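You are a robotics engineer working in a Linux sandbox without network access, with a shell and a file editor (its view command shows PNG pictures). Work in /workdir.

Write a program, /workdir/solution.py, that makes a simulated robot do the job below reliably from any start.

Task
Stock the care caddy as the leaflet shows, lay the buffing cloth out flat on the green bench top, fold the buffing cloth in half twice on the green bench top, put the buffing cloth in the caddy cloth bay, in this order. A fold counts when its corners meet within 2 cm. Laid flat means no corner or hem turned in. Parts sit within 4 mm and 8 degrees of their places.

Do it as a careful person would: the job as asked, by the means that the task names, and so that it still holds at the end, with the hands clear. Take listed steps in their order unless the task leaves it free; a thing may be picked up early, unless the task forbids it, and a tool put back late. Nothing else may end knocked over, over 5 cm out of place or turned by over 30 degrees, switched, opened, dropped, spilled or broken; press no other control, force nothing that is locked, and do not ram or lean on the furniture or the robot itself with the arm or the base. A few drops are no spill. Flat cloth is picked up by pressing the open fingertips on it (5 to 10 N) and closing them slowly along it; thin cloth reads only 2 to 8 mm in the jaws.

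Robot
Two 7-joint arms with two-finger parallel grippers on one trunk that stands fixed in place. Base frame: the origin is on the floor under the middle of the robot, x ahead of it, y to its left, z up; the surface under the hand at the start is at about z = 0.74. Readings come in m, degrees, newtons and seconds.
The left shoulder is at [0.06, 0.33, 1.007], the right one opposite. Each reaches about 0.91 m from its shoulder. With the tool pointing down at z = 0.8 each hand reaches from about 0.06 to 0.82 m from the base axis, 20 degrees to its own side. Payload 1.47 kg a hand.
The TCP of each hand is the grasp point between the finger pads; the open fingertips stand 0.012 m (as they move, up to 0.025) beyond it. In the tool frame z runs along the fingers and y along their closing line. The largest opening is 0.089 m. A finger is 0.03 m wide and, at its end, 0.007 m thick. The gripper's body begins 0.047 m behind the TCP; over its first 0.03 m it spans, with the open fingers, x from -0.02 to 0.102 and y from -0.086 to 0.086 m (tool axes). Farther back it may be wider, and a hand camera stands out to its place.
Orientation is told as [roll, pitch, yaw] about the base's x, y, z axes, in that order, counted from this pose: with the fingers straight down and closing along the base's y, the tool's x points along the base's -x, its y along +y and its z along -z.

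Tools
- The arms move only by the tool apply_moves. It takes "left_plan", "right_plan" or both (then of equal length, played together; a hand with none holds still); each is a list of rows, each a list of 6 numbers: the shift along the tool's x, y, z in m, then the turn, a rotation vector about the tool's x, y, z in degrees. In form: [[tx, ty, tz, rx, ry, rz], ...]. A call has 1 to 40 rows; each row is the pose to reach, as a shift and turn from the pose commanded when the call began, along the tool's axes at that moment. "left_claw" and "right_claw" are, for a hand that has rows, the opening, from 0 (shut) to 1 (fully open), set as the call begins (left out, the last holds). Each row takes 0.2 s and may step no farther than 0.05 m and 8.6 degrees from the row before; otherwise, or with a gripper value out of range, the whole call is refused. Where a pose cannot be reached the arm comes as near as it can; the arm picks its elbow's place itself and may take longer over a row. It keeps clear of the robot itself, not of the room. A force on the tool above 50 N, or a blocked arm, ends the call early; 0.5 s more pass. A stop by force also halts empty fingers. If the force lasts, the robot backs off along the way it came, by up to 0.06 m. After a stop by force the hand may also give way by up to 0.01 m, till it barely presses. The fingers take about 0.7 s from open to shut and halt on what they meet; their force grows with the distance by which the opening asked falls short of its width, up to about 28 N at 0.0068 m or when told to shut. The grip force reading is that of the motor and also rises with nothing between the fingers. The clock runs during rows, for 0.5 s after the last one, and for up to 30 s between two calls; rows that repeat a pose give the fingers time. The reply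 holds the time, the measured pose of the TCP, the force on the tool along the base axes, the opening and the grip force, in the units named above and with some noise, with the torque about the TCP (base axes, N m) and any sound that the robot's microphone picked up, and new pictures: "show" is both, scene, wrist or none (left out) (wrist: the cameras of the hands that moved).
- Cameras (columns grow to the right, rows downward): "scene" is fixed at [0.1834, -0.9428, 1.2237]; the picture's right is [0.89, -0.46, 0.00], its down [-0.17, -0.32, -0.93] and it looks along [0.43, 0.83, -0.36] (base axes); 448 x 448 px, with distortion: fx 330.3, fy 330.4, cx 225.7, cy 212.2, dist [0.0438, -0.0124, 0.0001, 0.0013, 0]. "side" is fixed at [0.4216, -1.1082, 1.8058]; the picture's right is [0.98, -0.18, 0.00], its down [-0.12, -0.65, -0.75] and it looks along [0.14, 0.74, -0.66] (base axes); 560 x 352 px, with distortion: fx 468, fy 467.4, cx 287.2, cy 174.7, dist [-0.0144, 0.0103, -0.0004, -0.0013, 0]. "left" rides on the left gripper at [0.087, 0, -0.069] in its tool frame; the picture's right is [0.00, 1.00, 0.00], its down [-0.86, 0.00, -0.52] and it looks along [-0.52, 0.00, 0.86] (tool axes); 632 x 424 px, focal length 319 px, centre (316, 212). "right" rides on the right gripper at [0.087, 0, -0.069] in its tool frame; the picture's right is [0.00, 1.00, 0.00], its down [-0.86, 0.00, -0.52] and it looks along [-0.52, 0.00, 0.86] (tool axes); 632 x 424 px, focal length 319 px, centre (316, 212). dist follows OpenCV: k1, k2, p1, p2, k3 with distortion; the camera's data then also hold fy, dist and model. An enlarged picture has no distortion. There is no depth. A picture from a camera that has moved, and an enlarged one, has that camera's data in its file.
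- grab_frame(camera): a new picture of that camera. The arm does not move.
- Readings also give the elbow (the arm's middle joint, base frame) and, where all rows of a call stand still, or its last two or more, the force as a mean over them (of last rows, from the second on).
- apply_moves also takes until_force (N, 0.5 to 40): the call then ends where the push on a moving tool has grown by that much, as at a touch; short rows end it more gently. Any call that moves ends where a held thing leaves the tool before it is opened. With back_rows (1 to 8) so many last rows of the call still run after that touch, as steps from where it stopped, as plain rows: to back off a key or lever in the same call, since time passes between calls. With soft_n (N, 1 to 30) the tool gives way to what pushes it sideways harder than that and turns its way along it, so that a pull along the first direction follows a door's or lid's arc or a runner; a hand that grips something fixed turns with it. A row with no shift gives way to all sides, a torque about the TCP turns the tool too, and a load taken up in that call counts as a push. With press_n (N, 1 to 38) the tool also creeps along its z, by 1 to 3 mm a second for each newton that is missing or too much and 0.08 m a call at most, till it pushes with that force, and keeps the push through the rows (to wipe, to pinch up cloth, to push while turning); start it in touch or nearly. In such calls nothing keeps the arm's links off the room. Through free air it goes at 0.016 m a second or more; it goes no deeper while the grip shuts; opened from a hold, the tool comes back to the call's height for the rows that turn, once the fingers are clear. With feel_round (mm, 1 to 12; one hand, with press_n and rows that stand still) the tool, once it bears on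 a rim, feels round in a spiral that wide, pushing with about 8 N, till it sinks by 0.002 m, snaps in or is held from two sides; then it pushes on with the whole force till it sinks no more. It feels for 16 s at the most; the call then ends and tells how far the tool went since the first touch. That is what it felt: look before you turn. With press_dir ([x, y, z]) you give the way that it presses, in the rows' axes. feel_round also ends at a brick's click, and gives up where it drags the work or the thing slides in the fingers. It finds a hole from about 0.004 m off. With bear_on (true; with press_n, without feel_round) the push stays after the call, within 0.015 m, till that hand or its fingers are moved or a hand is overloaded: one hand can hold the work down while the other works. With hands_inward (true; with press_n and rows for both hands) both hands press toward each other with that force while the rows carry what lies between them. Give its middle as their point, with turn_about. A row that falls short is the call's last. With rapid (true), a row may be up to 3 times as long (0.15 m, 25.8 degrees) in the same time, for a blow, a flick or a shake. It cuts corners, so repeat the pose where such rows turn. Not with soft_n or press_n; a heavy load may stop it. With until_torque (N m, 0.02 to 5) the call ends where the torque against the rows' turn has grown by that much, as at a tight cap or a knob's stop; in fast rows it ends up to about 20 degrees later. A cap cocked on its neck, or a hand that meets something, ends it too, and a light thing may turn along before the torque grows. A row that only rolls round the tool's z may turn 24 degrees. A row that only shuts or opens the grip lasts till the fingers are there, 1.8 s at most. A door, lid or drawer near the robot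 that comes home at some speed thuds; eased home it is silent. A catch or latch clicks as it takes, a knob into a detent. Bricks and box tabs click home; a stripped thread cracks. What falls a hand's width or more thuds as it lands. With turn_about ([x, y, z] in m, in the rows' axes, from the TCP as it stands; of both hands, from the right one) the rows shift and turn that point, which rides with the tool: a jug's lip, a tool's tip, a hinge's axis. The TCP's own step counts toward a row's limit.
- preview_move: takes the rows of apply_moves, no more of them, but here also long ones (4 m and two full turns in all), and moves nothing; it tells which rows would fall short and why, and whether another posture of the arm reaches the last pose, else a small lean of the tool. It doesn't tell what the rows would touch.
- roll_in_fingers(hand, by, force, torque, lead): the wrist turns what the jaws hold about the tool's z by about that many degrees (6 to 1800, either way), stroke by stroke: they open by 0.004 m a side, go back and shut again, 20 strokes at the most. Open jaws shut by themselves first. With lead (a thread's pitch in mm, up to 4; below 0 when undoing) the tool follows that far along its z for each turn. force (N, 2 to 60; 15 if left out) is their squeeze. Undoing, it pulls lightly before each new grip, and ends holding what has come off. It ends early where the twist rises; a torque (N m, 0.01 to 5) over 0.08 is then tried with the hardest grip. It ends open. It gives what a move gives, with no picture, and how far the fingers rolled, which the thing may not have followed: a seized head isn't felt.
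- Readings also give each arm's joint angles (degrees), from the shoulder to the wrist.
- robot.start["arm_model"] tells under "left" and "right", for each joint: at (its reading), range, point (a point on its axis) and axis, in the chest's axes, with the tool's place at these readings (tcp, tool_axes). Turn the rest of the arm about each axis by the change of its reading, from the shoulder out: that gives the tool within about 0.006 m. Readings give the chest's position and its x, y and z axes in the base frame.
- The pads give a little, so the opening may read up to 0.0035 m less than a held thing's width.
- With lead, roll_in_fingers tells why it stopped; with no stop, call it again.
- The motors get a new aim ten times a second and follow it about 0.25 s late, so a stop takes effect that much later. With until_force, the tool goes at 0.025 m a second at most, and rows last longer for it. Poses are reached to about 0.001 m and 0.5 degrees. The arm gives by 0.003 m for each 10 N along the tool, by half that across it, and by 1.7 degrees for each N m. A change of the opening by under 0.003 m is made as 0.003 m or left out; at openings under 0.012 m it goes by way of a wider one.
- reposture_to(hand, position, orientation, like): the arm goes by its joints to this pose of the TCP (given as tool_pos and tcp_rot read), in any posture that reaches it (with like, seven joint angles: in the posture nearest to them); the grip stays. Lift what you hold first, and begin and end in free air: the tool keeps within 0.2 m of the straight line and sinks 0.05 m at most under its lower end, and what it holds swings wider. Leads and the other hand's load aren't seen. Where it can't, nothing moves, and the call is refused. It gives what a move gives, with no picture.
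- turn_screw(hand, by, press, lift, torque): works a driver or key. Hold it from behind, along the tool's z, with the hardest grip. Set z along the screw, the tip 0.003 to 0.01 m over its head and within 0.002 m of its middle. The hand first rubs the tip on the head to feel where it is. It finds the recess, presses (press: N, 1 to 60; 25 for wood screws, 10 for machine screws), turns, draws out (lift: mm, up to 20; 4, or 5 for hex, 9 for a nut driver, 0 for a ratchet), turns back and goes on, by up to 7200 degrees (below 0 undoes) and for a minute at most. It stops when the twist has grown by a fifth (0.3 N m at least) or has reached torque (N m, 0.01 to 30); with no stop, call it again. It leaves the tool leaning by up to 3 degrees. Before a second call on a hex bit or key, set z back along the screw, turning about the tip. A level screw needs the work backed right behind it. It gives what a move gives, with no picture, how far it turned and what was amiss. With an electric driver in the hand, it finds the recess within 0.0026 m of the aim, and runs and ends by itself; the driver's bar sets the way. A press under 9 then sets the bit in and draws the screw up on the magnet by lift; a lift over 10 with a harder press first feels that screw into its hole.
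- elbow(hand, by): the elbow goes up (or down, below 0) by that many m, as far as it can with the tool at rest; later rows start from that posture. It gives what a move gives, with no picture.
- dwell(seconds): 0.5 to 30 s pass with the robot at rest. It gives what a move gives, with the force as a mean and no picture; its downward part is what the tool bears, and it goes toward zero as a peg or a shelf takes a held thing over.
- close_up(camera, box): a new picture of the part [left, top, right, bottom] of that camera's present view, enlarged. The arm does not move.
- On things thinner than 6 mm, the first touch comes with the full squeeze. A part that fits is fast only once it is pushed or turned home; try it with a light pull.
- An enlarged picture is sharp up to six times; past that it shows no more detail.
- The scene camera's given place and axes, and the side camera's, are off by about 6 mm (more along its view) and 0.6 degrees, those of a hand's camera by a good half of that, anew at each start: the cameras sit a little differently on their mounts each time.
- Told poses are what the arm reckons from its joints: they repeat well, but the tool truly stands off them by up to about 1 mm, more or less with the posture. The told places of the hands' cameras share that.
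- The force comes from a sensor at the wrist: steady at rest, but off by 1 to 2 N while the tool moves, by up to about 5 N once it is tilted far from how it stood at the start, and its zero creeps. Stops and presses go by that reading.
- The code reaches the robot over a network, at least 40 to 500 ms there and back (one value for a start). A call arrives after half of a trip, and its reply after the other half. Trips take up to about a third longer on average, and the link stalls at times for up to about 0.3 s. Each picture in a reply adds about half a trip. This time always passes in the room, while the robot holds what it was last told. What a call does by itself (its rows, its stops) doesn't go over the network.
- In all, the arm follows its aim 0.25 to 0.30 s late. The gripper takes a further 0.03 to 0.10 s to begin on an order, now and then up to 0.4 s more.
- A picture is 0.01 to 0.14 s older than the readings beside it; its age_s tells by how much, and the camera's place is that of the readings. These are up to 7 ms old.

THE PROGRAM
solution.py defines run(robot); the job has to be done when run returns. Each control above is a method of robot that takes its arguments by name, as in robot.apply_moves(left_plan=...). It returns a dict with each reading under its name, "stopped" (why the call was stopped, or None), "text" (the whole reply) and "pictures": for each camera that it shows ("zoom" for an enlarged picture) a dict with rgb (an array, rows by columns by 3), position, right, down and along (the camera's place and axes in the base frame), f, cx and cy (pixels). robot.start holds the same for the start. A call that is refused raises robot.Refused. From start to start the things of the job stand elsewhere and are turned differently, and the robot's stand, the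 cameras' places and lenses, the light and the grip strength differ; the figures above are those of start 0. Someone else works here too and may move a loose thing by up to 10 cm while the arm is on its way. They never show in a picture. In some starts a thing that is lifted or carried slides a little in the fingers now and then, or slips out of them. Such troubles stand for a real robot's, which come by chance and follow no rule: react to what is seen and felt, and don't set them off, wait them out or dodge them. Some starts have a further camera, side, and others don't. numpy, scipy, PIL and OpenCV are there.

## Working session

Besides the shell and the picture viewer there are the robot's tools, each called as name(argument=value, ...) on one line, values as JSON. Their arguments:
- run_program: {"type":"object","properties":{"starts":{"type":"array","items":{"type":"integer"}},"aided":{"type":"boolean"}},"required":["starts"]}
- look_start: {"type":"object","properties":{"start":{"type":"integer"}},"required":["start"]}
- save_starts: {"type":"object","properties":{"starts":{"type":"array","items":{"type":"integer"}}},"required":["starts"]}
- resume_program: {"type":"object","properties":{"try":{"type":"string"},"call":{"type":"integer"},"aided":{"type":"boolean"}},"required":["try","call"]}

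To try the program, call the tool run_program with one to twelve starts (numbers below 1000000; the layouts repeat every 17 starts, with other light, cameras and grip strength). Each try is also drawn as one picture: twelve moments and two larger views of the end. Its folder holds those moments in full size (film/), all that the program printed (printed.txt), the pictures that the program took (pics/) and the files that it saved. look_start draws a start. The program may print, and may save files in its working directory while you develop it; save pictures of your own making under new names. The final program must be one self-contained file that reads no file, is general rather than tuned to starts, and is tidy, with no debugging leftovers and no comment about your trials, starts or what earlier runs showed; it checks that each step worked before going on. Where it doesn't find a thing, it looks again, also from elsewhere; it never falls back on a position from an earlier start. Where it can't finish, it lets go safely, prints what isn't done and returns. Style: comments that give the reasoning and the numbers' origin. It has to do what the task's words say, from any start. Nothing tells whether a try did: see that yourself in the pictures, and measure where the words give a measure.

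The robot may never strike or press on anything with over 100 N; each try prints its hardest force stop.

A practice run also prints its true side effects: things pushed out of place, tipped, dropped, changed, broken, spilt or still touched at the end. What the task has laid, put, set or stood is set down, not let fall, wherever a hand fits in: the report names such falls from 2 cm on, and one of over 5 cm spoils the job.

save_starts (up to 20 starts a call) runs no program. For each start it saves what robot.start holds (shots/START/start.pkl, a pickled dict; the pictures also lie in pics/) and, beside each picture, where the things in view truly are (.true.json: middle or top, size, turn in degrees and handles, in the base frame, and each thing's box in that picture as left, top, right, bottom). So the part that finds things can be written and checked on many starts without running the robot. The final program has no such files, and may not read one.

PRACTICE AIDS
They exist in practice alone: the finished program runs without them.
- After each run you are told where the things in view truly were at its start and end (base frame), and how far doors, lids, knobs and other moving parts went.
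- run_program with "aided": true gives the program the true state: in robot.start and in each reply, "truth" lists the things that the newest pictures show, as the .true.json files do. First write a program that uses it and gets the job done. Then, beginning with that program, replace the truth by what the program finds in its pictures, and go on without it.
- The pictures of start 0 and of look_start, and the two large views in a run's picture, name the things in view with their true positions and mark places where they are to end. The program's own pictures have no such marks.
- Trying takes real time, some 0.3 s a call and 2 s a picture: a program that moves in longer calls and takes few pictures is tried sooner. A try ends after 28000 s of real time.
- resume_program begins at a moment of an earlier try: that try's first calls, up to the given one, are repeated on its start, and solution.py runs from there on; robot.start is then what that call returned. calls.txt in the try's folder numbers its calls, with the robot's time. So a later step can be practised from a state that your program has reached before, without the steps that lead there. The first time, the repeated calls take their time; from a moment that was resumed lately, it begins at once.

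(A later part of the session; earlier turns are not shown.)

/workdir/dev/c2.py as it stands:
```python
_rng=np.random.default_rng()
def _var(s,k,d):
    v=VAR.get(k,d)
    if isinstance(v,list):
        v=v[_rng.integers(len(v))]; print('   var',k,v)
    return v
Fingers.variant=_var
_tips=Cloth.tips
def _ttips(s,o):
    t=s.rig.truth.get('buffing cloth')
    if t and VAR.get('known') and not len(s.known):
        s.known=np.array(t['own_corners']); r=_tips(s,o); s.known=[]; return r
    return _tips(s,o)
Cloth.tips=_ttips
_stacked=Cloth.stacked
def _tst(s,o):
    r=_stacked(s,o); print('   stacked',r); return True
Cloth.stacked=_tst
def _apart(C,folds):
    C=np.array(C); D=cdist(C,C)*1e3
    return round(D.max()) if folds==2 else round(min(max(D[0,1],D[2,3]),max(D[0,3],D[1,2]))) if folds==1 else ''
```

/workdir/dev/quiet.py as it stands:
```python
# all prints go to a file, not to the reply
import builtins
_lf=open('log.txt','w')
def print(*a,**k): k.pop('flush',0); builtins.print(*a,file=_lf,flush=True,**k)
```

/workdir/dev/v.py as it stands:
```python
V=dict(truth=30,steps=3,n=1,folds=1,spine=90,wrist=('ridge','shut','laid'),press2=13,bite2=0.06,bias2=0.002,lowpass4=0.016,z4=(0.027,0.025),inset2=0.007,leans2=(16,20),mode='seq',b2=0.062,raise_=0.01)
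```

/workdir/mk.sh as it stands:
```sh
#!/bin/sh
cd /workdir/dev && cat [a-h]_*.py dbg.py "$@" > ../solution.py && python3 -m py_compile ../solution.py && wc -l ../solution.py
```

```bash
cd /workdir; sed -n 431,900p dev/g_cloth.py
```

```text
        """The outline's tips. Where a fold ends it may look like a corner, so what is known counts for more."""
        tips = outline.tips()
        for tip in tips if len(self.known) else ():
            tip.merit = 1.0 if np.linalg.norm((self.known - tip.point)[:, :2], axis=1).min() < 0.025 else 0.1 * tip.merit
        return tips

    # -- finding two corners of a hem -----------------------------------------------------
    def trails(self, hand):
        """Ways for the fingertips to trail the hanging cloth across the bench, the best first."""
        high, head = BENCH + self.DRAWN + 0.02, at((max(self.near + 0.19, 0.5), self.right + 0.315), BENCH + 0.016)
        tail = at((max(self.near + 0.08, 0.42), self.right - 0.035), high)
        if hand == "right":
            return [[at(self.middle + (0, 0.1, 0), high), at(tail + (0.05, 0.05, 0), head[2])]]
        return [[tail, head - (0.06, 0, 0)]]

    def draw_out(self, outline):
        """One hand lifts the cloth by what looks most like a corner, and trails it across the bench.
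        The left one keeps its hold then; the right one only brings it within the other's reach."""
        def rating(tip):
            tries = sum(np.linalg.norm(tip.point - point) < 0.02 for point in self.spent)
            return tip.merit + 3 * np.linalg.norm(tip.point - outline.centre) - 1.5 * tries

        places = [(tip.point, bearing(tip.inward), tip.merit) for tip in sorted(self.tips(outline), key=rating, reverse=True)]
        for hand in HANDS:
            self.bench.park(OTHER[hand])
            for (place, inward, merit), trail, askew in itertools.product(places[:5] + [(outline.centre, 0, 0)],
                                                                          self.trails(hand), (0, 45, -45, 90)):
                point = outline.bite(place, inward + askew, self.BITE)
                if point is None:
                    continue
                point[2] = self.bench.caddy.height(point)
                points = [point, at(point, BENCH + 0.2)] + trail
                routes = [self.route(hand, points, inward + askew + side, wrap(170 - inward - askew - side)) for side in (90, -90)]
                plan = self.plan({hand: sorted(filter(None, routes), key=lambda path: round(path[1][1][2, 2], 1))})
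                if plan is None:
                    continue
                self.debug("trail", [], place, (askew / 1e3, merit, len(trail) / 1e3))
                self.spent.append(place)
                if self.pinch(*plan, self.LIGHT):
                    self.way, self.cornered = unit(at(trail[-1] - trail[0], 0)), [hand] * bool(merit > 0.5)
                    self.joins, self.opened = 0, False
                    self.moved(at(trail[-1] - 0.19 * self.way, BENCH))
                    self.carry(part_of(plan[0], 2, None), step=0.04)
                    self.debug("trailed", [hand])
                    if hand == "right":
                        self.set_down()
                return
        raise Failed("no hand can get at the cloth")

    def take_second(self, outline):
        """One hand holds the cloth, which has trailed behind it. What trailed farthest is one of its own corners,
        and lies smooth: the other hand takes that, and both lay it down. Hung from any point and such a corner,
        the cloth lands as a triangle. Its apex is the corner next to that one, so the second time they have a hem."""
        (keeper,), taker, self.joins = self.holding, OTHER[self.holding[0]], self.joins + 1
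        held = at(self.fingertip(keeper), outline.z)
        tips = sorted((tip for tip in outline.tips() if np.linalg.norm(tip.point - held) > 0.165),
                      key=lambda tip: (tip.point - held) @ self.way - 0.08 * tip.merit)
        self.debug("drawn", [keeper], *[(tip.merit, np.linalg.norm(tip.point - held), (held - tip.point) @ self.way) for tip in tips[:4]])
        for tip in tips[:2] if self.held() and outline.area < 0.64 * SIDE ** 2 and self.joins < 6 else ():
            tries = sum(np.linalg.norm(tip.point - point) < 0.03 for point in self.spent)
            plan = tries < 2 and (held - tip.point) @ self.way > 0.09 and self.join_plan(outline, tip)
            if plan:
                paths, joints = plan
                self.debug("join", [], tip.point, (tip.merit,))
                self.spent.append(tip.point)
                self.carry({keeper: paths[keeper][1:2]})
                self.rig.swing_elbow(keeper, joints[keeper])
                if self.pinch({taker: paths[taker]}, joints, self.LIGHT, thickest=1.0 if tries else self.SINGLE):
                    self.cornered.append(taker)
                    self.stretch_and_lay(paths)
                return
        self.bench.park(taker)
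        if self.rest and self.held():
            self.unroll(self.rest)
        self.set_down()

    def join_plan(self, outline, tip):
        """A plan for the free hand to take that tip, and for both to lay the cloth; or None."""
        rig, (keeper,), taker = self.rig, self.holding, OTHER[self.holding[0]]
        held, yaw = at(self.fingertip(keeper), BENCH + 0.012), bearing(-rig.pose(keeper)[1][:, 0])
        line = bearing(tip.point - held) + 180 * (keeper == "right")        # from the left hand to the right one
        if self.rest and np.linalg.norm(tip.point - held) < 0.3:
            twist, courses = self.twist(tip, line), self.courses(heading(0))
            closings = [self.closing(tip, line, askew) + twist for askew in (0, 45)]
        else:
            # The half of the triangle that hangs nearer to the robot will lie on top. The pleat is made along its hem.
            twist, end = 0, np.clip(self.near + 0.21, 0.53, 0.65)
            courses = [(self.edge, end - back, 0.18) for back in (0, 0.03)]       # 0.18 m of a triangle hang
            courses += [(max(end - back - 0.22, self.near - 0.02), end - back) for back in (0, 0.03)]
            closings = [line + by * (1 if taker == "right" else -1) for by in (-45, 0, 90)]
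        pinches = [(outline.bite(tip.point, closing, self.BITE), closing) for closing in closings]
        pinches = sorted((p for p in pinches if p[0] is not None), key=lambda p: max(np.linalg.norm(p[0] - tip.point), 0.052))
        for (pinch, closing), least in itertools.product(pinches, (0, 10)):
            lean = {"partner": line + 180 * (taker == "right") + twist, "least": least} if least else {}
            if not self.plan({keeper: [[rig.pose(keeper)] * 2], taker: self.routes(taker, [at(pinch, BENCH)], closing, **lean)}):
                continue
            ends, turned = {keeper: held, taker: at(pinch, BENCH)}, wrap(-90 - line)
            for course in courses:
                points = self.lay_points([ends[hand] for hand in HANDS], *course)
                taking = self.routes(taker, points[taker], closing, turned - twist, **lean)
                keeping = (self.route(keeper, points[keeper], yaw, turned + by, (0.01, 0.02)) for by in (0, 35, -35))
                plan = taking and self.plan({keeper: [path[1:2] + path[1:] for path in keeping if path], taker: taking})
                if plan:
                    return plan
        return None

    # -- laying it out flat -----------------------------------------------------------
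    def pairs(self, outline):
        """Pairs of tips that may be the ends of a hem, one for the left hand and one for the right; the likeliest first."""
        rated, mostly_open = [], outline.area > 0.6 * SIDE ** 2
        for a, b in itertools.permutations(self.tips(outline), 2):
            way, length = unit(b.point - a.point), np.linalg.norm(b.point - a.point)
            if way[1] > 0.15 or length < 0.16:
                continue
            angles = np.degrees(np.arccos(np.clip([a.inward @ way, -b.inward @ way], -1, 1)))
            angles *= np.sign(cross2(way, np.array([a.inward, b.inward]))) * np.sign(cross2(way, outline.centre - a.point))
            across = cross2(way, outline.points - a.point[:2])
            beyond = min(across.max(), -across.min())       # a hem has all of the cloth on one side
            hem = np.exp(-(max(abs(length - 0.28) - 0.02, 0) / 0.03) ** 2 - (((angles - 45) / 40) ** 2).sum() - (beyond / 0.05) ** 2)
            merits = (0.1 + a.merit) * (0.1 + b.merit)
            if mostly_open:
                # Laid by its near hem, it is turned over, and what was tucked under
                # comes out. A side that lies straight and is short ends at a fold.
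                merits *= (1 - 0.7 * unit((a.point + b.point) / 2 - outline.centre)[0]) * np.interp(length, (0.245, 0.275), (0.15, 1))
            tries = sum(np.linalg.norm(tip.point - point) < 0.03 for tip in (a, b) for point in self.spent)
            if hem > 0.01 if mostly_open else hem > 0.15 and max(a.merit, b.merit) > 0.5 and tries < 2:
                rated.append((merits * hem * 0.6 ** tries * (1 - 0.3 * way[1]), a, b))
        return [pair for _, *pair in sorted(rated, key=lambda r: -r[0])]

    def courses(self, way):
        """Courses on which to lay the cloth along that way, the best first: the x at which it begins to
        come down, and the x at which the fingertips land. As far apart as what hangs, they land it taut."""
        courses = [(self.near + back, self.near + back + travel) for back, travel in ((0, 0.25), (0, 0.22), (0.02, 0.2), (0.03, 0.16))]
        if way[0] < 0:
            return [(end + 0.06, start + 0.08) for start, end in courses]
        return [(self.edge, self.near + 0.25), (self.edge, self.near + 0.22)] + courses

    def lay_points(self, pinches, start, end, hanging=HANGING):
        """Where the fingertips go that pinch at these points. Side by side they lift
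        the cloth till it hangs free, and trail it on that course into its place."""
        left, right = pinches
        way, lap = np.sign(end - start), start < self.front
        stages = [(max(start, self.near), self.HANGING + 0.028)]
        stages += [(start, self.HANGING + 0.028), (start, hanging - 0.05)] if lap else [(start + 0.005 * way, self.HANGING + 0.01)]
        stages += [(end, max(self.HANGING - abs(end - start), 0) + 0.035), (end, 0.016), (end + 0.075 * way, 0.009)]
        span = np.linalg.norm(right - left) * heading(90)
        y = self.right + 0.015 - max(span[1] - 0.26, 0) / 2
        stages = [np.array([x, y - self.aside * (x < end), BENCH + z]) for x, z in stages]
        shift = stages[0] + span / 2 - (left + right) / 2
        return {hand: [point, at(point + 0.25 * shift, BENCH + 0.12)] + [stage + side * span for stage in stages]
                for hand, point, side in zip(HANDS, pinches, (1, 0))}

    @staticmethod
    def twist(tip, line):
        """By how much the hem at an own corner runs off the line between the hands."""
        return (tip.merit > 0.3) * np.clip(wrap(bearing(tip.inward) - line - 45, 90), -30, 30)

    @staticmethod
    def closing(tip, line, askew):
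        """The heading along which the fingers close at an end of a hem. Pleats that run along the hem
        let the cloth hang as a plain sheet; the more they are `askew` to it, the more they turn its sides in."""
        return line + np.copysign(90 - askew, wrap(bearing(tip.inward) - line, 180))

    def lay_plan(self, outline, tips, askew, course):
        """A plan for laying the cloth by these tips, or None."""
        line = bearing(tips[1].point - tips[0].point)
        twists = [self.twist(tip, line) for tip in tips]
        closings = [self.closing(tip, line, askew) + twist for tip, twist in zip(tips, twists)]
        pinches = [outline.bite(tip.point, closing, self.BITE) for tip, closing in zip(tips, closings)]
        if any(point is None for point in pinches):
            return None
        points = self.lay_points([at(point, BENCH) for point in pinches], *course)
        close = np.linalg.norm(pinches[1] - pinches[0]) < 0.215 and askew == 0      # upright, the wrists need that much
        routes = {}
        for hand, closing, twist, partner in zip(HANDS[::-1], closings[::-1], twists[::-1], (line + 180, line)):
            lean = {"partner": partner + twist, "least": 10} if close else {}
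            routes[hand] = self.routes(hand, points[hand], closing, wrap(-90 - line) - twist, **lean)
            if not routes[hand]:
                return None
        return self.plan(routes)

    def lay_out(self, outline):
        """Take a hem in both hands, draw it taut, and lay the cloth down. False if no hem shows or none is in reach."""
        for a, b in self.pairs(outline)[:5]:
            way = heading(180 * (cross2(b.point - a.point, outline.centre - a.point) < 0))
            for askew, course in itertools.product((0, 45), self.courses(way)):
                plan = self.lay_plan(outline, (a, b), askew, course)
                if plan is not None:
                    self.debug("chose", [], a.point, b.point, (a.merit, b.merit), (askew / 1e3, way[0] / 1e3, abs(course[1] - course[0])))
                    self.spent += [a.point, b.point]
                    # Where it lies double, a light pinch may get the top layer alone, and the rest falls open.
                    opened = outline.area > 0.6 * SIDE ** 2
                    if self.pinch(*plan, self.PRESS if opened else self.LIGHT):
                        self.opened, self.joins = opened, 0
                        self.cornered = [hand for merit, hand in sorted(zip((a.merit, b.merit), HANDS)) if merit > 0.5 and not opened]
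                        self.stretch_and_lay(plan[0])
                    return True
        return False

    def stretch_and_lay(self, paths):
        """Lift the cloth; the left hand draws it taut, as far as the wall lets it; then both lay it
        down. Unless they have a hem between them, a hand that has a corner keeps its hold."""
        rig, (pos, rot) = self.rig, paths["left"][3]
        self.moved(self.middle)
        self.way = heading(180 * (paths["right"][-1][0][0] < paths["right"][3][0][0]))

        def widened(by):
            return {"left": [(p + (0, by, 0), r) for p, r in paths["left"][3:]], "right": paths["right"][3:]}

        def possible(paths):
            return all(self.clear(pose, 0.02) for pose in paths["left"][-3:]) and rig.rehearse(paths, choices=4)

        self.carry(part_of(paths, 2, 4), step=0.03)
        most = min(1.3 * SIDE - (pos[1] - paths["right"][3][0][1]), 0.2)
        most = next((by for by in np.arange(most, 0, -0.02) if possible(widened(by))), 0.0)
        if most and self.held() and rig.prepare({"left": widened(most)["left"][:1]}):
            rig.go("left", pos + (0, most, 0), rot, step=0.005, until_force=2.0)
        self.debug("stretched", HANDS)
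        # Eased by 4 mm, the hem lands straight but not under strain.
        paths = widened(max(rig.pose("left")[0][1] - pos[1] - 0.004, 0))
        rig.prepare(paths)
        self.carry(part_of(paths, 0, -2), step=0.03)
        self.carry(part_of(paths, -2, -1))
        cornered = [hand for hand in self.cornered if self.PLEAT < rig.opening(hand) < self.SINGLE + 0.001]
        hem = len(cornered) == 2 and np.linalg.norm(self.fingertip("left") - self.fingertip("right")) < SIDE - 0.01
        self.cornered = [] if hem else cornered[-1:]
        self.rest = {hand: paths[hand] for hand in self.cornered}
        self.unroll({hand: paths[hand] for hand in HANDS if hand not in self.cornered})

    def shift(self, outline, leeway):
        """Slide the cloth into its place and square it up, under two fingertips set wide apart. False if it is there, give or take
        the leeway (twice that toward the open sides). Once folded, it is turned end on, so that the hands can take it side by side."""
        centre, size, angle = cv2.minAreaRect(outline.points.astype(np.float32))
        turned = -wrap(angle + 90 * (size[1] > size[0]), 180) if self.folds == 1 else -wrap(angle, 90)
        off = np.array([outline.points.min(0) + SIDE / 2, outline.points.max(0) - SIDE / 2]) - self.middle[:2]
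        if self.shifts > 2 or off[0].min() > -leeway and off[1].max() < 2 * leeway and (self.folds != 1 or abs(turned) < 20):
            return False
        centre, opening = at(centre, BENCH), 0.07
        way = unit(self.middle - centre)
        # They stand ahead of its middle, so that most of it is pulled.
        for ahead, closing in itertools.product((0,) if self.folds else (0.06, 0), (90 - turned / 2, -turned / 2)):
            points = [centre + ahead * way, self.middle + turn(UP, np.radians(turned)) @ (ahead * way)]
            plan = self.plan_for_one(points, closing, turned, (opening, opening), turning=(1, 2))
            if plan is not None:
                (hand, (_, start, end)), = plan[0].items()
                self.debug("shift", [], self.middle - centre, (turned / 1e3,))
                self.spot, self.shifts = self.middle, self.shifts + 1
                self.spines = [turn(UP, np.radians(turned)) @ spine for spine in self.spines]
                self.press_on(*plan, bite=opening, press=5)
                self.rig.go(hand, self.rig.pose(hand)[0] + end[0] - start[0], end[1], step=0.01, degrees=3, anyway=True, press_n=5)
                self.lift_off()
                return True
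        return False

    def wipe(self, outline):
        """Wipe out what hems show turned in, two at once if both hands get there. One finger holds the cloth
        down; the other goes outward as the hand opens, meets the hem and pushes it over. That draws ridges
        out too. False if nothing shows but where it was wiped in vain, or if it was twice in a row."""
        vain = [places for places, area in self.wiped if outline.area < area + 0.015 * SIDE ** 2]
        flaps = [(point, way) for point, way in outline.flaps()
                 if len(vain) < 2 and all(np.linalg.norm(point - outline.middle - place) > 0.05 for place in sum(vain, []))]
        options = [dict(zip(HANDS, pair)) for pair in itertools.permutations(flaps[:4], 2) if pair[0][0][1] > pair[1][0][1] + 0.17]
        options += [{hand: flap} for flap in flaps for hand in HANDS[::-1]]
        openings = (0.013, 0.033, 0.052, 0.068, 0.08, FULL_OPENING)
        for aside, strokes in itertools.product((0, 35, -35), options):
            routes = {hand: self.routes(hand, [at(point + by * heading(way + aside), BENCH) for by in (0, 0.038)], way + aside,
                                        openings=(openings[0], openings[-1])) for hand, (point, way) in strokes.items()}
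            if "right" not in strokes and routes["left"]:
                self.bench.park("right")
            plan = self.plan(routes)
            if plan is not None:
                self.debug("wipe", [], *[(*point[:2], (way + aside) / 1e3) for point, way in strokes.values()])
                self.wiped.append(([point - outline.middle for point, _ in strokes.values()], outline.area))
                stays = {hand: -heading(way + aside) for hand, (_, way) in strokes.items()}
                higher, steep = self.variant("higher", (0.0012, 0.03))

                def tipped(hand, opening):
                    """So that the finger that holds bears more than the one that wipes."""
                    return turn(np.cross(UP, stays[hand]), min(higher / (opening + 0.007), steep)) @ plan[0][hand][1][1]

                paths = {hand: [(pos + tip_length(0.01) * (rot - tipped(hand, 0))[:, 2], tipped(hand, 0)) for pos, rot in path[:2]]
                         for hand, path in plan[0].items()}
                self.press_on(paths, plan[1], bite=openings[0], press=5)
                self.slide(stays, openings, 5, tipped)
                self.lift_off()
                return True
        return False

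    # -- folding and putting away -------------------------------------------------------
    def fold_points(self, left, right, bite):
        """Where the fingertips go that pinch at these points. They lift the cloth till both halves hang, draw these up
        over the bench's edge, which combs them together, and trail them down. Then the fold faces away from the robot."""
        hanging, half = (SIDE - bite) / 2, np.linalg.norm(left - right) / 2
        high, end = hanging + 0.03, self.near + hanging + 0.015
        if self.folds:      # the stiff lower half would bulge forward, if the fingers left it room
            stages = [(self.edge, 0.026), (self.front, 0.016), (end - 0.03, 0.016), (end, 0.027), (end + bite / 2 + 0.022, 0.025)]
        else:
            stages = [(self.edge, hanging - 0.04), (end, 0.035), (end, 0.016), (end + bite / 2 + 0.022, 0.01)]
        stages = [at((x, self.right + 0.02 + half - self.aside * (x < end - 0.03)), BENCH + z) for x, z in [(self.edge, high)] + stages]
        lifted, midway = (left + right) / 2 + high * UP, unit(unit(left - right) + heading(90))
        return {hand: [point, point + high * UP, (lifted + stages[0]) / 2 + side * midway] + [stage + side * heading(90) for stage in stages]
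                for hand, point, side in zip(HANDS, (left, right), (half, -half))}

    def fold(self, outline):
        """Both hands pinch up the cloth's middle line at its ends, so each corner hangs straight below a hand."""
        middles, bite = outline.middles(), (self.BITE, self.WIDE)[self.folds]
        lines = [pair for ends in (middles[0::2], middles[1::2]) for pair in (ends, ends[::-1])]
        lines = [(a, b) for a, b in lines if (a - b)[1] > -0.05 and (not self.folds or np.linalg.norm(a - b) < 0.75 * SIDE)]
        # Across the strip the wrists have to lean apart.
        for least, ends in itertools.product((16, 20, 26) if self.folds else (0,), sorted(lines, key=lambda ends: (ends[1] - ends[0])[1])):
            line = unit(ends[0] - ends[1])
            # The fingers stand just within the sides, and right on the first fold. The half that
            # will lie beneath is given a little more, which it takes up in the bend at the fingertips.
            insets = [0.017 if not self.folds else 0.007 if side * line @ self.spines[0] > 0 else self.variant("inset2", 0.012) for side in (1, -1)]
            bias = (self.variant("bias2", 0.004) if self.folds else 0.001) * np.cross(UP, line)
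            points = self.fold_points(at(ends[0] - insets[0] * line + bias, BENCH), at(ends[1] + insets[1] * line + bias, BENCH), bite)
            turned = wrap(90 - bearing(line))
            plan = self.plan({hand: self.routes(hand, points[hand], -turned, turned, (bite, 0.02), turning=(2, 4),
                                                partner=partner - turned if least else None, least=least)
                              for hand, partner in zip(HANDS, (-90, 90))})
            if plan is None:
                continue
            paths = plan[0]
            self.debug(("fold", "again")[self.folds], [], (turned / 1e3, least / 1e3))
            if self.pinch_double(*plan, self.spines[0]) if self.folds else self.pinch(*plan, self.PRESS):
                self.moved(at(np.mean([path[-2] for path in points.values()], 0) - (0.05, 0, 0), BENCH))
                self.spines = [turn(UP, np.radians(turned)) @ spine for spine in self.spines[:self.folds]] + [heading(0)]
                self.folds += 1
                self.carry(part_of(paths, 2, -2), step=0.03)
                self.carry(part_of(paths, -2, -1))
                self.unroll(paths, pat=True)
            return True
        return False

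    def put_away(self, outline):
        """Lift the folded cloth by a deep bite at a fold, the last one if it can be, which wraps all the layers. Hanging,
        they fan out. So their hems are drawn over the caddy's rim, which combs them together, and trailed into the bay.
        It comes in from the front, where the opening hand stays clear of the bottles."""
        self.bench.check_caddy()
        caddy, corners, middles = self.bench.caddy, outline.quadrangle()[0], outline.middles()
        bay, way = caddy.point(Caddy.BAY, Caddy.BAY_FLOOR), heading(np.degrees(caddy.pose[2]))
        taken = self.variant("taken3", 0.055)
        rim, end, hanging = at(bay - Caddy.BAY_HALF * way, Caddy.TOP), bay + (SIDE / 4 - taken) * way, SIDE / 2 - taken
        comb = rim + (hanging - self.variant("lap", 0.015)) * UP
        # At the end of its reach, the hand cannot open with both fingertips down.
        for spine, (spread, raised) in itertools.product(self.spines[::-1], ((taken, 0), (0.025, 0.006))):
            i = np.argmax(middles @ spine)
            edge, out = at(middles[i], BENCH), unit(np.cross(corners[i] - corners[i - 1], UP))
            points = [self.scoop_point(edge, -out, taken), edge - (taken + 0.02) * out + 0.06 * UP,
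                      edge - (taken + 0.06) * out + (hanging + 0.045) * UP, comb - 0.05 * way, comb + 0.04 * way,
                      rim + (hanging + 0.003) * (0.8 * way + 0.6 * UP), end - 0.015 * way + 0.045 * UP, end + spread / 2 * way + raised * UP]
            # It turns when the cloth hangs free.
            plan = self.plan_for_one(points, bearing(out), wrap(bearing(way) - bearing(out)), (taken + self.BESIDE, spread), turning=(3, 4))
            if plan is not None:
                (hand, path), = plan[0].items()
                self.debug("away", [], edge, (len(plan[0].get("left", ())) / 1e3, bearing(out) / 1e3))
                if self.scoop(plan, {hand: -out}, taken, 4):
                    self.moved(bay)
                    self.carry({hand: path[2:-1] + [(path[-1][0] - spread / 2 * way + 0.012 * UP, path[-1][1])]})
                    self.debug("laid", self.holding)
                    self.rig.grip(hand, 0, rows=4, press_n=3)
                    self.slide({hand: -way}, np.linspace(0.005, spread, 4), 3)
                    self.lift_off()
                return True
        return False

    def in_bay(self, outline):
        caddy = self.bench.caddy
        local = (np.c_[outline.points, np.zeros(len(outline.points))] - caddy.point(Caddy.BAY, 0)) @ turn(UP, caddy.pose[2])
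        return np.abs(local).max() < Caddy.BAY_HALF + 0.002

    # -- the whole of it ----------------------------------------------------------------
    def advance(self, outline):
        """Make the move that this look calls for. True if none is left."""
        folds = self.folds or 0
        if self.holding:
            self.take_second(outline)
            return False
        if self.neat(outline, folds) and (folds < 2 or self.stacked(outline)):
            if folds == 2 and self.in_bay(outline):
                return True
            if folds < 2 and self.shift(outline, 0.022):
                return False
            self.folds, self.misses = folds, self.misses + 1
            moved = self.misses < 5 and (self.fold if folds < 2 else self.put_away)(outline)
        else:
            moved = (folds < 2 and outline.area > (0.72 if self.opened else 0.85) * SIDE ** 2 / 2 ** folds
                     and (not folds and self.shift(outline, 0.04) or self.wipe(outline)))
        if not moved:       # a fold that came out untidy, or lies out of reach, is opened and laid flat again
            if folds and outline.area < 1.15 * SIDE ** 2 / 2 ** folds:
                self.known = self.loose_corners(outline)
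            self.folds = None
            if not (self.lay_out(outline) or outline.area > 0.6 * SIDE ** 2 and self.shift(outline, 0.022)):
                self.draw_out(outline)
        return False

    def stow(self):
        for _ in range(self.variant("rounds", 60)):
            try:
                outline = self.look()
                self.debug("sides", [], outline)
                if self.advance(outline):
                    return
            except (Failed, self.rig.robot.Refused) as trouble:
                print(f"With the cloth: {trouble}.")
                self.set_down()
                self.bench.stand_back()
        self.set_down()
        raise Failed("the cloth is not folded and in its bay")
```

```bash
cd /workdir; echo "VAR.update(truth=27,loop=1,real=1600,higher=[(1,0.012),(0.0012,0.03),(0.002,0.05)])" > dev/v.py; ./mk.sh quiet.py r1.py c1.py c2.py v.py
```

```text
2992 ../solution.py
```

run_program(starts=[85,86,87,90,92,93,95,96,97,100,89,99], aided=true)

```text
start 85: the program ran to its end; ended at 964 s after 460 calls; force stops 0; side effects: none; picture: runs/114_start85/film.png
truly, at the start (base frame, m): guitar polish bottle middle [0.393, -0.368, 0.796], turned -91.0 degrees; lemon oil bottle middle [0.301, -0.284, 0.789], turned 161.0 degrees; fret paste tin middle [0.343, -0.108, 0.753], turned 46.0 degrees; string cleaner stick middle [0.376, -0.268, 0.78], turned 46.0 degrees; fret eraser middle [0.445, 0.059, 0.754], turned -123.0 degrees; dusting brush middle [0.466, -0.008, 0.79], turned -83.0 degrees; buffing cloth middle [0.529, 0.203, 0.759], its own corners [[0.486, 0.209, 0.741], [0.553, 0.142, 0.741], [0.571, 0.15, 0.801], [0.548, 0.329, 0.742]], 25% lying open; green bench top top [0.677, 0.035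, 0.74], turned 90.0 degrees; caddy cloth bay top [0.532, -0.136, 0.746], turned 90.0 degrees; care caddy middle [0.532, -0.202, 0.757], turned -90.0 degrees
truly, at the end (base frame, m): guitar polish bottle middle [0.599, -0.33, 0.804], turned -91.0 degrees; lemon oil bottle middle [0.599, -0.262, 0.797], turned 161.0 degrees; fret paste tin middle [0.532, -0.33, 0.775], turned -140.0 degrees; string cleaner stick middle [0.536, -0.262, 0.788], turned 36.0 degrees; fret eraser middle [0.467, -0.327, 0.774], turned -90.0 degrees; dusting brush middle [0.472, -0.259, 0.798], turned -123.0 degrees; buffing cloth middle [0.467, 0.195, 0.751], its own corners [[0.462, 0.081, 0.741], [0.405, 0.071, 0.751], [0.428, 0.267, 0.743], [0.453, 0.256, 0.742]], 36% lying open; green bench top top [0.677, 0.035, 0.74], turned 90.0 degrees; caddy cloth bay top [0.532, -0.136, 0.746], turned 90.0 degrees; care caddy middle [0.532, -0.202, 0.757], turned -90.0 degrees; preamp valve middle [0.631, -0.66, 0.786], turned -90.0 degrees; power valve middle [0.695, -0.66, 0.801], turned -90.0 degrees; preamp valve middle [0.631, -0.724, 0.786], turned -90.0 degrees

start 86: the program ran to its end; ended at 859 s after 469 calls; force stops 0; side effects: none; picture: runs/114_start86/film.png
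truly, at the start (base frame, m): guitar polish bottle middle [0.472, -0.277, 0.796], turned -102.0 degrees; lemon oil bottle middle [0.44, -0.167, 0.789], turned 165.0 degrees; fret paste tin middle [0.452, 0.079, 0.753], turned -10.0 degrees; string cleaner stick middle [0.455, -0.377, 0.78], turned -75.0 degrees; fret eraser middle [0.649, 0.032, 0.754], turned 3.0 degrees; dusting brush middle [0.504, -0.018, 0.79], turned -80.0 degrees; buffing cloth middle [0.573, 0.195, 0.76], its own corners [[0.522, 0.193, 0.741], [0.558, 0.101, 0.741], [0.502, 0.182, 0.759], [0.661, 0.281, 0.741]], 21% lying open; green bench top top [0.777, 0.035, 0.74], turned 90.0 degrees; caddy cloth bay top [0.632, -0.136, 0.746], turned 90.0 degrees; care caddy middle [0.632, -0.202, 0.757], turned -90.0 degrees
truly, at the end (base frame, m): guitar polish bottle middle [0.699, -0.329, 0.804], turned -102.0 degrees; lemon oil bottle middle [0.698, -0.26, 0.797], turned -135.0 degrees; fret paste tin middle [0.631, -0.328, 0.775], turned 69.0 degrees; string cleaner stick middle [0.635, -0.261, 0.788], turned -65.0 degrees; fret eraser middle [0.565, -0.328, 0.774], turned 90.0 degrees; dusting brush middle [0.571, -0.26, 0.798], turned -40.0 degrees; buffing cloth middle [0.542, 0.225, 0.75], its own corners [[0.624, 0.08, 0.746], [0.558, 0.332, 0.757], [0.575, 0.382, 0.757], [0.62, 0.151, 0.741]], 42% lying open; green bench top top [0.777, 0.035, 0.74], turned 90.0 degrees; caddy cloth bay top [0.632, -0.136, 0.746], turned 90.0 degrees; care caddy middle [0.632, -0.202, 0.757], turned -90.0 degrees

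start 87: the program ran to its end; ended at 911 s after 503 calls; force stops 0; side effects: none; picture: runs/114_start87/film.png
truly, at the start (base frame, m): guitar polish bottle middle [0.354, -0.129, 0.796], turned 0.0 degrees; lemon oil bottle middle [0.486, 0.029, 0.789], turned -49.0 degrees; fret paste tin middle [0.429, -0.204, 0.753], turned -172.0 degrees; string cleaner stick middle [0.405, -0.314, 0.78], turned -56.0 degrees; fret eraser middle [0.359, 0.0, 0.754], turned -66.0 degrees; dusting brush middle [0.546, 0.051, 0.79], turned -124.0 degrees; buffing cloth middle [0.515, 0.221, 0.758], its own corners [[0.478, 0.229, 0.741], [0.504, 0.122, 0.741], [0.451, 0.195, 0.745], [0.596, 0.329, 0.741]], 23% lying open; green bench top top [0.727, 0.035, 0.74], turned 90.0 degrees; caddy cloth bay top [0.582, -0.136, 0.746], turned 90.0 degrees; care caddy middle [0.582, -0.202, 0.757], turned -90.0 degrees
truly, at the end (base frame, m): guitar polish bottle middle [0.648, -0.329, 0.804], turned 0.0 degrees; lemon oil bottle middle [0.647, -0.262, 0.797], turned -153.0 degrees; fret paste tin middle [0.581, -0.331, 0.775], turned -12.0 degrees; string cleaner stick middle [0.586, -0.263, 0.788], turned -145.0 degrees; fret eraser middle [0.515, -0.328, 0.774], turned -90.0 degrees; dusting brush middle [0.523, -0.26, 0.798], turned -164.0 degrees; buffing cloth middle [0.562, 0.147, 0.748], its own corners [[0.589, -0.035, 0.755], [0.53, 0.069, 0.741], [0.629, 0.335, 0.741], [0.439, 0.149, 0.742]], 37% lying open; green bench top top [0.727, 0.035, 0.74], turned 90.0 degrees; caddy cloth bay top [0.582, -0.136, 0.746], turned 90.0 degrees; care caddy middle [0.582, -0.202, 0.757], turned -90.0 degrees; preamp valve middle [0.681, -0.66, 0.786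], turned -90.0 degrees

start 90: the program ran to its end; ended at 870 s after 458 calls; force stops 0; side effects: none; picture: runs/114_start90/film.png
truly, at the start (base frame, m): guitar polish bottle middle [0.313, -0.271, 0.796], turned -43.0 degrees; lemon oil bottle middle [0.381, -0.307, 0.789], turned 110.0 degrees; fret paste tin middle [0.362, -0.105, 0.753], turned -145.0 degrees; string cleaner stick middle [0.324, -0.195, 0.78], turned -144.0 degrees; fret eraser middle [0.461, 0.058, 0.754], turned -138.0 degrees; dusting brush middle [0.373, -0.033, 0.79], turned -64.0 degrees; buffing cloth middle [0.484, 0.199, 0.76], its own corners [[0.437, 0.175, 0.741], [0.488, 0.11, 0.741], [0.421, 0.15, 0.763], [0.538, 0.288, 0.744]], 21% lying open; green bench top top [0.677, 0.085, 0.74], turned 90.0 degrees; caddy cloth bay top [0.532, -0.086, 0.746], turned 90.0 degrees; care caddy middle [0.532, -0.152, 0.757], turned -90.0 degrees; care kit leaflet middle [0.835, -0.106, 0.873], turned -90.0 degrees
truly, at the end (base frame, m): guitar polish bottle middle [0.599, -0.28, 0.804], turned -42.0 degrees; lemon oil bottle middle [0.599, -0.212, 0.797], turned 170.0 degrees; fret paste tin middle [0.533, -0.279, 0.775], turned -55.0 degrees; string cleaner stick middle [0.536, -0.212, 0.788], turned -144.0 degrees; fret eraser middle [0.466, -0.278, 0.774], turned -90.0 degrees; dusting brush middle [0.472, -0.21, 0.798], turned -24.0 degrees; buffing cloth middle [0.442, 0.28, 0.754], its own corners [[0.401, 0.162, 0.741], [0.417, 0.361, 0.743], [0.417, 0.356, 0.744], [0.393, 0.161, 0.742]], 25% lying open; green bench top top [0.677, 0.085, 0.74], turned 90.0 degrees; caddy cloth bay top [0.532, -0.086, 0.746], turned 90.0 degrees; care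 caddy middle [0.532, -0.152, 0.757], turned -90.0 degrees; preamp valve middle [0.631, -0.61, 0.786], turned -90.0 degrees; preamp valve middle [0.631, -0.674, 0.786], turned -90.0 degrees; power valve middle [0.695, -0.61, 0.801], turned -90.0 degrees

start 92: the program ran to its end; ended at 1002 s after 479 calls; force stops 0; side effects: none; picture: runs/114_start92/film.png
truly, at the start (base frame, m): guitar polish bottle middle [0.365, -0.163, 0.796], turned -120.0 degrees; lemon oil bottle middle [0.333, -0.273, 0.789], turned 77.0 degrees; fret paste tin middle [0.32, 0.146, 0.753], turned -50.0 degrees; string cleaner stick middle [0.285, -0.28, 0.78], turned -107.0 degrees; fret eraser middle [0.343, -0.029, 0.754], turned 161.0 degrees; dusting brush middle [0.342, 0.026, 0.79], turned -79.0 degrees; buffing cloth middle [0.458, 0.246, 0.763], its own corners [[0.409, 0.25, 0.741], [0.428, 0.142, 0.741], [0.392, 0.236, 0.796], [0.547, 0.356, 0.741]], 23% lying open; green bench top top [0.678, 0.135, 0.74], turned 90.0 degrees; caddy cloth bay top [0.532, -0.036, 0.746], turned 90.0 degrees; care caddy middle [0.532, -0.102, 0.757], turned -90.0 degrees; care kit leaflet middle [0.841, -0.05, 0.873], turned -89.0 degrees
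truly, at the end (base frame, m): guitar polish bottle middle [0.598, -0.23, 0.804], turned -120.0 degrees; lemon oil bottle middle [0.597, -0.161, 0.797], turned 136.0 degrees; fret paste tin middle [0.531, -0.23, 0.775], turned 37.0 degrees; string cleaner stick middle [0.537, -0.163, 0.788], turned 173.0 degrees; fret eraser middle [0.466, -0.228, 0.774], turned 90.0 degrees; dusting brush middle [0.472, -0.16, 0.798], turned -79.0 degrees; buffing cloth middle [0.539, 0.29, 0.748], its own corners [[0.449, 0.349, 0.741], [0.582, 0.463, 0.743], [0.396, 0.264, 0.747], [0.584, 0.127, 0.748]], 46% lying open; green bench top top [0.678, 0.135, 0.74], turned 90.0 degrees; caddy cloth bay top [0.532, -0.036, 0.746], turned 90.0 degrees; preamp valve middle [0.631, -0.56, 0.786], turned -90.0 degrees; preamp valve middle [0.631, -0.624, 0.786], turned -90.0 degrees; power valve middle [0.695, -0.56, 0.801], turned -90.0 degrees; care caddy middle [0.532, -0.102, 0.757], turned -90.0 degrees; valve rack middle [0.695, -0.592, 0.751], turned -90.0 degrees; power valve middle [0.759, -0.56, 0.801], turned -90.0 degrees

start 93: the program ran to its end; ended at 982 s after 439 calls; force stops 0; side effects: none; picture: runs/114_start93/film.png
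truly, at the start (base frame, m): guitar polish bottle middle [0.425, -0.294, 0.796], turned 102.0 degrees; lemon oil bottle middle [0.397, -0.032, 0.789], turned 66.0 degrees; fret paste tin middle [0.39, -0.108, 0.753], turned -176.0 degrees; string cleaner stick middle [0.447, -0.206, 0.78], turned 14.0 degrees; fret eraser middle [0.354, -0.169, 0.754], turned 158.0 degrees; dusting brush middle [0.397, 0.1, 0.79], turned -61.0 degrees; buffing cloth middle [0.532, 0.272, 0.762], its own corners [[0.487, 0.279, 0.741], [0.52, 0.2, 0.741], [0.488, 0.265, 0.787], [0.623, 0.382, 0.742]], 22% lying open; green bench top top [0.727, 0.085, 0.74], turned 90.0 degrees; caddy cloth bay top [0.582, -0.086, 0.746], turned 90.0 degrees; care caddy middle [0.582, -0.152, 0.757], turned -90.0 degrees
truly, at the end (base frame, m): guitar polish bottle middle [0.649, -0.28, 0.804], turned 103.0 degrees; lemon oil bottle middle [0.648, -0.212, 0.797], turned 125.0 degrees; fret paste tin middle [0.581, -0.28, 0.775], turned -96.0 degrees; string cleaner stick middle [0.585, -0.212, 0.788], turned 14.0 degrees; fret eraser middle [0.517, -0.279, 0.774], turned 90.0 degrees; dusting brush middle [0.522, -0.21, 0.798], turned -32.0 degrees; buffing cloth middle [0.526, 0.214, 0.742], its own corners [[0.624, 0.359, 0.751], [0.619, 0.067, 0.746], [0.386, 0.07, 0.741], [0.386, 0.359, 0.745]], 89% lying open; green bench top top [0.727, 0.085, 0.74], turned 90.0 degrees; caddy cloth bay top [0.582, -0.086, 0.746], turned 90.0 degrees; care caddy middle [0.582, -0.152, 0.757], turned -90.0 degrees; preamp valve middle [0.681, -0.61, 0.786], turned -90.0 degrees

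start 95: the program ran to its end; ended at 949 s after 512 calls; force stops 0; side effects: none; picture: runs/114_start95/film.png
truly, at the start (base frame, m): guitar polish bottle middle [0.478, -0.105, 0.796], turned 101.0 degrees; lemon oil bottle middle [0.519, -0.294, 0.789], turned -167.0 degrees; fret paste tin middle [0.491, 0.04, 0.753], turned 52.0 degrees; string cleaner stick middle [0.526, -0.358, 0.78], turned -166.0 degrees; fret eraser middle [0.538, -0.179, 0.754], turned 72.0 degrees; dusting brush middle [0.545, -0.052, 0.79], turned -72.0 degrees; buffing cloth middle [0.668, 0.249, 0.762], its own corners [[0.618, 0.238, 0.741], [0.677, 0.16, 0.741], [0.611, 0.212, 0.769], [0.735, 0.334, 0.743]], 19% lying open; green bench top top [0.827, 0.035, 0.74], turned 90.0 degrees; caddy cloth bay top [0.682, -0.136, 0.746], turned 90.0 degrees; care caddy middle [0.682, -0.202, 0.757], turned -90.0 degrees
truly, at the end (base frame, m): guitar polish bottle middle [0.749, -0.33, 0.804], turned 101.0 degrees; lemon oil bottle middle [0.749, -0.262, 0.797], turned 152.0 degrees; fret paste tin middle [0.682, -0.328, 0.775], turned 173.0 degrees; string cleaner stick middle [0.687, -0.262, 0.788], turned -176.0 degrees; fret eraser middle [0.615, -0.329, 0.774], turned 90.0 degrees; dusting brush middle [0.623, -0.259, 0.798], turned -32.0 degrees; buffing cloth middle [0.641, 0.135, 0.747], its own corners [[0.704, 0.287, 0.748], [0.672, 0.219, 0.756], [0.629, 0.007, 0.747], [0.701, 0.023, 0.778]], 46% lying open; green bench top top [0.827, 0.035, 0.74], turned 90.0 degrees; caddy cloth bay top [0.682, -0.136, 0.746], turned 90.0 degrees; care caddy middle [0.682, -0.202, 0.757], turned -90.0 degrees

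start 96: the program ran to its end; ended at 940 s after 406 calls; force stops 0; side effects: none; picture: runs/114_start96/film.png
truly, at the start (base frame, m): guitar polish bottle middle [0.443, -0.049, 0.796], turned -155.0 degrees; lemon oil bottle middle [0.441, -0.231, 0.789], turned -49.0 degrees; fret paste tin middle [0.618, 0.106, 0.753], turned 8.0 degrees; string cleaner stick middle [0.498, -0.103, 0.78], turned 164.0 degrees; fret eraser middle [0.412, 0.017, 0.754], turned -49.0 degrees; dusting brush middle [0.511, 0.123, 0.79], turned -92.0 degrees; buffing cloth middle [0.629, 0.312, 0.758], its own corners [[0.574, 0.296, 0.741], [0.619, 0.217, 0.741], [0.668, 0.203, 0.744], [0.677, 0.418, 0.742]], 27% lying open; green bench top top [0.777, 0.135, 0.74], turned 90.0 degrees; caddy cloth bay top [0.632, -0.036, 0.746], turned 90.0 degrees; care caddy middle [0.632, -0.102, 0.757], turned -90.0 degrees
truly, at the end (base frame, m): guitar polish bottle middle [0.7, -0.23, 0.804], turned -156.0 degrees; lemon oil bottle middle [0.441, -0.302, 0.755], turned 2.0 degrees; fret paste tin middle [0.618, 0.106, 0.753], turned 8.0 degrees; string cleaner stick middle [0.498, -0.103, 0.78], turned 164.0 degrees; fret eraser middle [0.412, 0.017, 0.754], turned -49.0 degrees; dusting brush middle [0.414, 0.513, 0.75], turned 121.0 degrees; buffing cloth middle [0.532, 0.328, 0.752], its own corners [[0.579, 0.189, 0.749], [0.578, 0.457, 0.741], [0.535, 0.378, 0.741], [0.491, 0.219, 0.741]], 45% lying open; green bench top top [0.777, 0.135, 0.74], turned 90.0 degrees; caddy cloth bay top [0.632, -0.036, 0.746], turned 90.0 degrees; preamp valve middle [0.731, -0.56, 0.786], turned -90.0 degrees; care caddy middle [0.632, -0.102, 0.757], turned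 -90.0 degrees

start 97: the program ran to its end; ended at 998 s after 428 calls; force stops 0; side effects: ck brush on the floor; picture: runs/114_start97/film.png
truly, at the start (base frame, m): guitar polish bottle middle [0.301, -0.18, 0.796], turned 37.0 degrees; lemon oil bottle middle [0.37, -0.057, 0.789], turned 36.0 degrees; fret paste tin middle [0.308, 0.043, 0.753], turned 35.0 degrees; string cleaner stick middle [0.31, -0.047, 0.78], turned 146.0 degrees; fret eraser middle [0.356, 0.217, 0.754], turned -167.0 degrees; dusting brush middle [0.421, 0.234, 0.79], turned -113.0 degrees; buffing cloth middle [0.554, 0.369, 0.765], its own corners [[0.506, 0.347, 0.741], [0.6, 0.295, 0.741], [0.508, 0.337, 0.797], [0.563, 0.488, 0.741]], 19% lying open; green bench top top [0.677, 0.235, 0.74], turned 90.0 degrees; caddy cloth bay top [0.532, 0.064, 0.746], turned 90.0 degrees; care caddy middle [0.532, -0.002, 0.757], turned -90.0 degrees; care kit leaflet middle [0.813, 0.095, 0.873], turned -70.0 degrees
truly, at the end (base frame, m): guitar polish bottle middle [0.599, -0.129, 0.804], turned 37.0 degrees; lemon oil bottle middle [0.599, -0.061, 0.797], turned 56.0 degrees; fret paste tin middle [0.532, -0.129, 0.775], turned 135.0 degrees; string cleaner stick middle [0.537, -0.062, 0.788], turned 146.0 degrees; fret eraser middle [0.339, 0.038, 0.75], turned 94.0 degrees; dusting brush middle [0.091, 0.279, 0.01], turned 50.0 degrees; buffing cloth middle [0.419, 0.421, 0.752], its own corners [[0.493, 0.558, 0.762], [0.441, 0.404, 0.75], [0.396, 0.241, 0.745], [0.459, 0.338, 0.756]], 33% lying open; green bench top top [0.677, 0.235, 0.74], turned 90.0 degrees; caddy cloth bay top [0.532, 0.064, 0.746], turned 90.0 degrees; preamp valve middle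 [0.631, -0.46, 0.786], turned -90.0 degrees; preamp valve middle [0.631, -0.524, 0.786], turned -90.0 degrees; power valve middle [0.695, -0.46, 0.801], turned -90.0 degrees; preamp valve middle [0.695, -0.524, 0.786], turned -90.0 degrees; valve rack middle [0.695, -0.492, 0.751], turned -90.0 degrees; power valve middle [0.759, -0.46, 0.801], turned -90.0 degrees; rectifier valve middle [0.759, -0.524, 0.793], turned -90.0 degrees

start 100: the program ran to its end; ended at 493 s after 552 calls; force stops 0; side effects: none; picture: runs/114_start100/film.png
truly, at the start (base frame, m): guitar polish bottle middle [0.327, -0.288, 0.796], turned 5.0 degrees; lemon oil bottle middle [0.269, -0.314, 0.789], turned 17.0 degrees; fret paste tin middle [0.312, -0.213, 0.753], turned -35.0 degrees; string cleaner stick middle [0.241, -0.244, 0.78], turned -46.0 degrees; fret eraser middle [0.261, -0.005, 0.754], turned 46.0 degrees; dusting brush middle [0.355, 0.096, 0.79], turned -52.0 degrees; buffing cloth middle [0.472, 0.24, 0.764], its own corners [[0.431, 0.229, 0.741], [0.485, 0.145, 0.741], [0.425, 0.237, 0.784], [0.522, 0.361, 0.741]], 19% lying open; green bench top top [0.627, 0.085, 0.74], turned 90.0 degrees; caddy cloth bay top [0.482, -0.086, 0.746], turned 90.0 degrees; care caddy middle [0.482, -0.152, 0.757], turned -90.0 degrees; care kit leaflet middle [0.746, 0.042, 0.873], turned -85.0 degrees
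truly, at the end (base frame, m): guitar polish bottle middle [0.327, -0.288, 0.796], turned 5.0 degrees; lemon oil bottle middle [0.269, -0.314, 0.789], turned 17.0 degrees; fret paste tin middle [0.312, -0.213, 0.753], turned -35.0 degrees; string cleaner stick middle [0.241, -0.244, 0.78], turned -46.0 degrees; fret eraser middle [0.261, -0.005, 0.754], turned 46.0 degrees; dusting brush middle [0.355, 0.096, 0.79], turned -52.0 degrees; buffing cloth middle [0.472, 0.24, 0.764], its own corners [[0.431, 0.229, 0.741], [0.485, 0.145, 0.741], [0.425, 0.237, 0.784], [0.522, 0.361, 0.741]], 19% lying open; green bench top top [0.627, 0.085, 0.74], turned 90.0 degrees; caddy cloth bay top [0.482, -0.086, 0.746], turned 90.0 degrees; care caddy middle [0.482, -0.152, 0.757], turned -90.0 degrees; preamp valve middle [0.581, -0.61, 0.786], turned -90.0 degrees; power valve middle [0.645, -0.61, 0.801], turned -90.0 degrees; preamp valve middle [0.581, -0.674, 0.786], turned -90.0 degrees; care kit leaflet middle [0.746, 0.042, 0.873], turned -85.0 degrees; preamp valve middle [0.645, -0.674, 0.786], turned -90.0 degrees; power valve middle [0.709, -0.61, 0.801], turned -90.0 degrees

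start 89: the program ran to its end; ended at 836 s after 353 calls; force stops 0; side effects: none; picture: runs/114_start89/film.png
truly, at the start (base frame, m): guitar polish bottle middle [0.384, -0.277, 0.796], turned -124.0 degrees; lemon oil bottle middle [0.405, 0.113, 0.789], turned 51.0 degrees; fret paste tin middle [0.38, -0.13, 0.753], turned 21.0 degrees; string cleaner stick middle [0.313, -0.243, 0.78], turned 66.0 degrees; fret eraser middle [0.343, -0.404, 0.754], turned 131.0 degrees; dusting brush middle [0.406, 0.041, 0.79], turned -118.0 degrees; buffing cloth middle [0.571, 0.201, 0.761], its own corners [[0.522, 0.175, 0.741], [0.596, 0.086, 0.741], [0.515, 0.154, 0.75], [0.576, 0.353, 0.741]], 25% lying open; green bench top top [0.677, 0.035, 0.74], turned 90.0 degrees; caddy cloth bay top [0.532, -0.136, 0.746], turned 90.0 degrees; care caddy middle [0.532, -0.202, 0.757], turned -90.0 degrees
truly, at the end (base frame, m): guitar polish bottle middle [0.599, -0.33, 0.804], turned -124.0 degrees; lemon oil bottle middle [0.598, -0.262, 0.797], turned 21.0 degrees; fret paste tin middle [0.532, -0.331, 0.775], turned -48.0 degrees; string cleaner stick middle [0.536, -0.262, 0.788], turned 146.0 degrees; fret eraser middle [0.467, -0.328, 0.774], turned 90.0 degrees; dusting brush middle [0.472, -0.26, 0.798], turned -158.0 degrees; buffing cloth middle [0.502, 0.195, 0.747], its own corners [[0.345, 0.211, 0.744], [0.554, 0.329, 0.744], [0.443, 0.208, 0.741], [0.538, -0.008, 0.741]], 54% lying open; green bench top top [0.677, 0.035, 0.74], turned 90.0 degrees; caddy cloth bay top [0.532, -0.136, 0.746], turned 90.0 degrees; care caddy middle [0.532, -0.202, 0.757], turned -90.0 degrees; preamp valve middle [0.631, -0.66, 0.786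], turned -90.0 degrees; power valve middle [0.695, -0.66, 0.801], turned -90.0 degrees; preamp valve middle [0.631, -0.724, 0.786], turned -90.0 degrees

start 99: the program ran to its end; ended at 1063 s after 529 calls; force stops 0; side effects: none; picture: runs/114_start99/film.png
truly, at the start (base frame, m): guitar polish bottle middle [0.514, -0.398, 0.796], turned -117.0 degrees; lemon oil bottle middle [0.544, -0.291, 0.789], turned 84.0 degrees; fret paste tin middle [0.502, -0.145, 0.753], turned -29.0 degrees; string cleaner stick middle [0.48, -0.262, 0.78], turned -48.0 degrees; fret eraser middle [0.54, -0.241, 0.754], turned -159.0 degrees; dusting brush middle [0.477, -0.01, 0.79], turned -126.0 degrees; buffing cloth middle [0.665, 0.206, 0.757], its own corners [[0.62, 0.21, 0.741], [0.648, 0.113, 0.741], [0.64, 0.216, 0.748], [0.681, 0.338, 0.741]], 22% lying open; green bench top top [0.827, 0.035, 0.74], turned 90.0 degrees; caddy cloth bay top [0.682, -0.136, 0.746], turned 90.0 degrees; care caddy middle [0.682, -0.202, 0.757], turned -90.0 degrees
truly, at the end (base frame, m): guitar polish bottle middle [0.749, -0.33, 0.804], turned -116.0 degrees; lemon oil bottle middle [0.748, -0.263, 0.797], turned 143.0 degrees; fret paste tin middle [0.682, -0.331, 0.775], turned 100.0 degrees; string cleaner stick middle [0.687, -0.261, 0.788], turned -58.0 degrees; fret eraser middle [0.511, -0.243, 0.754], turned -143.0 degrees; dusting brush middle [0.531, -0.015, 0.75], turned -70.0 degrees; buffing cloth middle [0.579, 0.161, 0.745], its own corners [[0.48, 0.019, 0.741], [0.701, 0.021, 0.741], [0.693, 0.314, 0.745], [0.546, 0.251, 0.755]], 69% lying open; green bench top top [0.827, 0.035, 0.74], turned 90.0 degrees; caddy cloth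 bay top [0.682, -0.136, 0.746], turned 90.0 degrees; care caddy middle [0.682, -0.202, 0.757], turned -90.0 degrees
```

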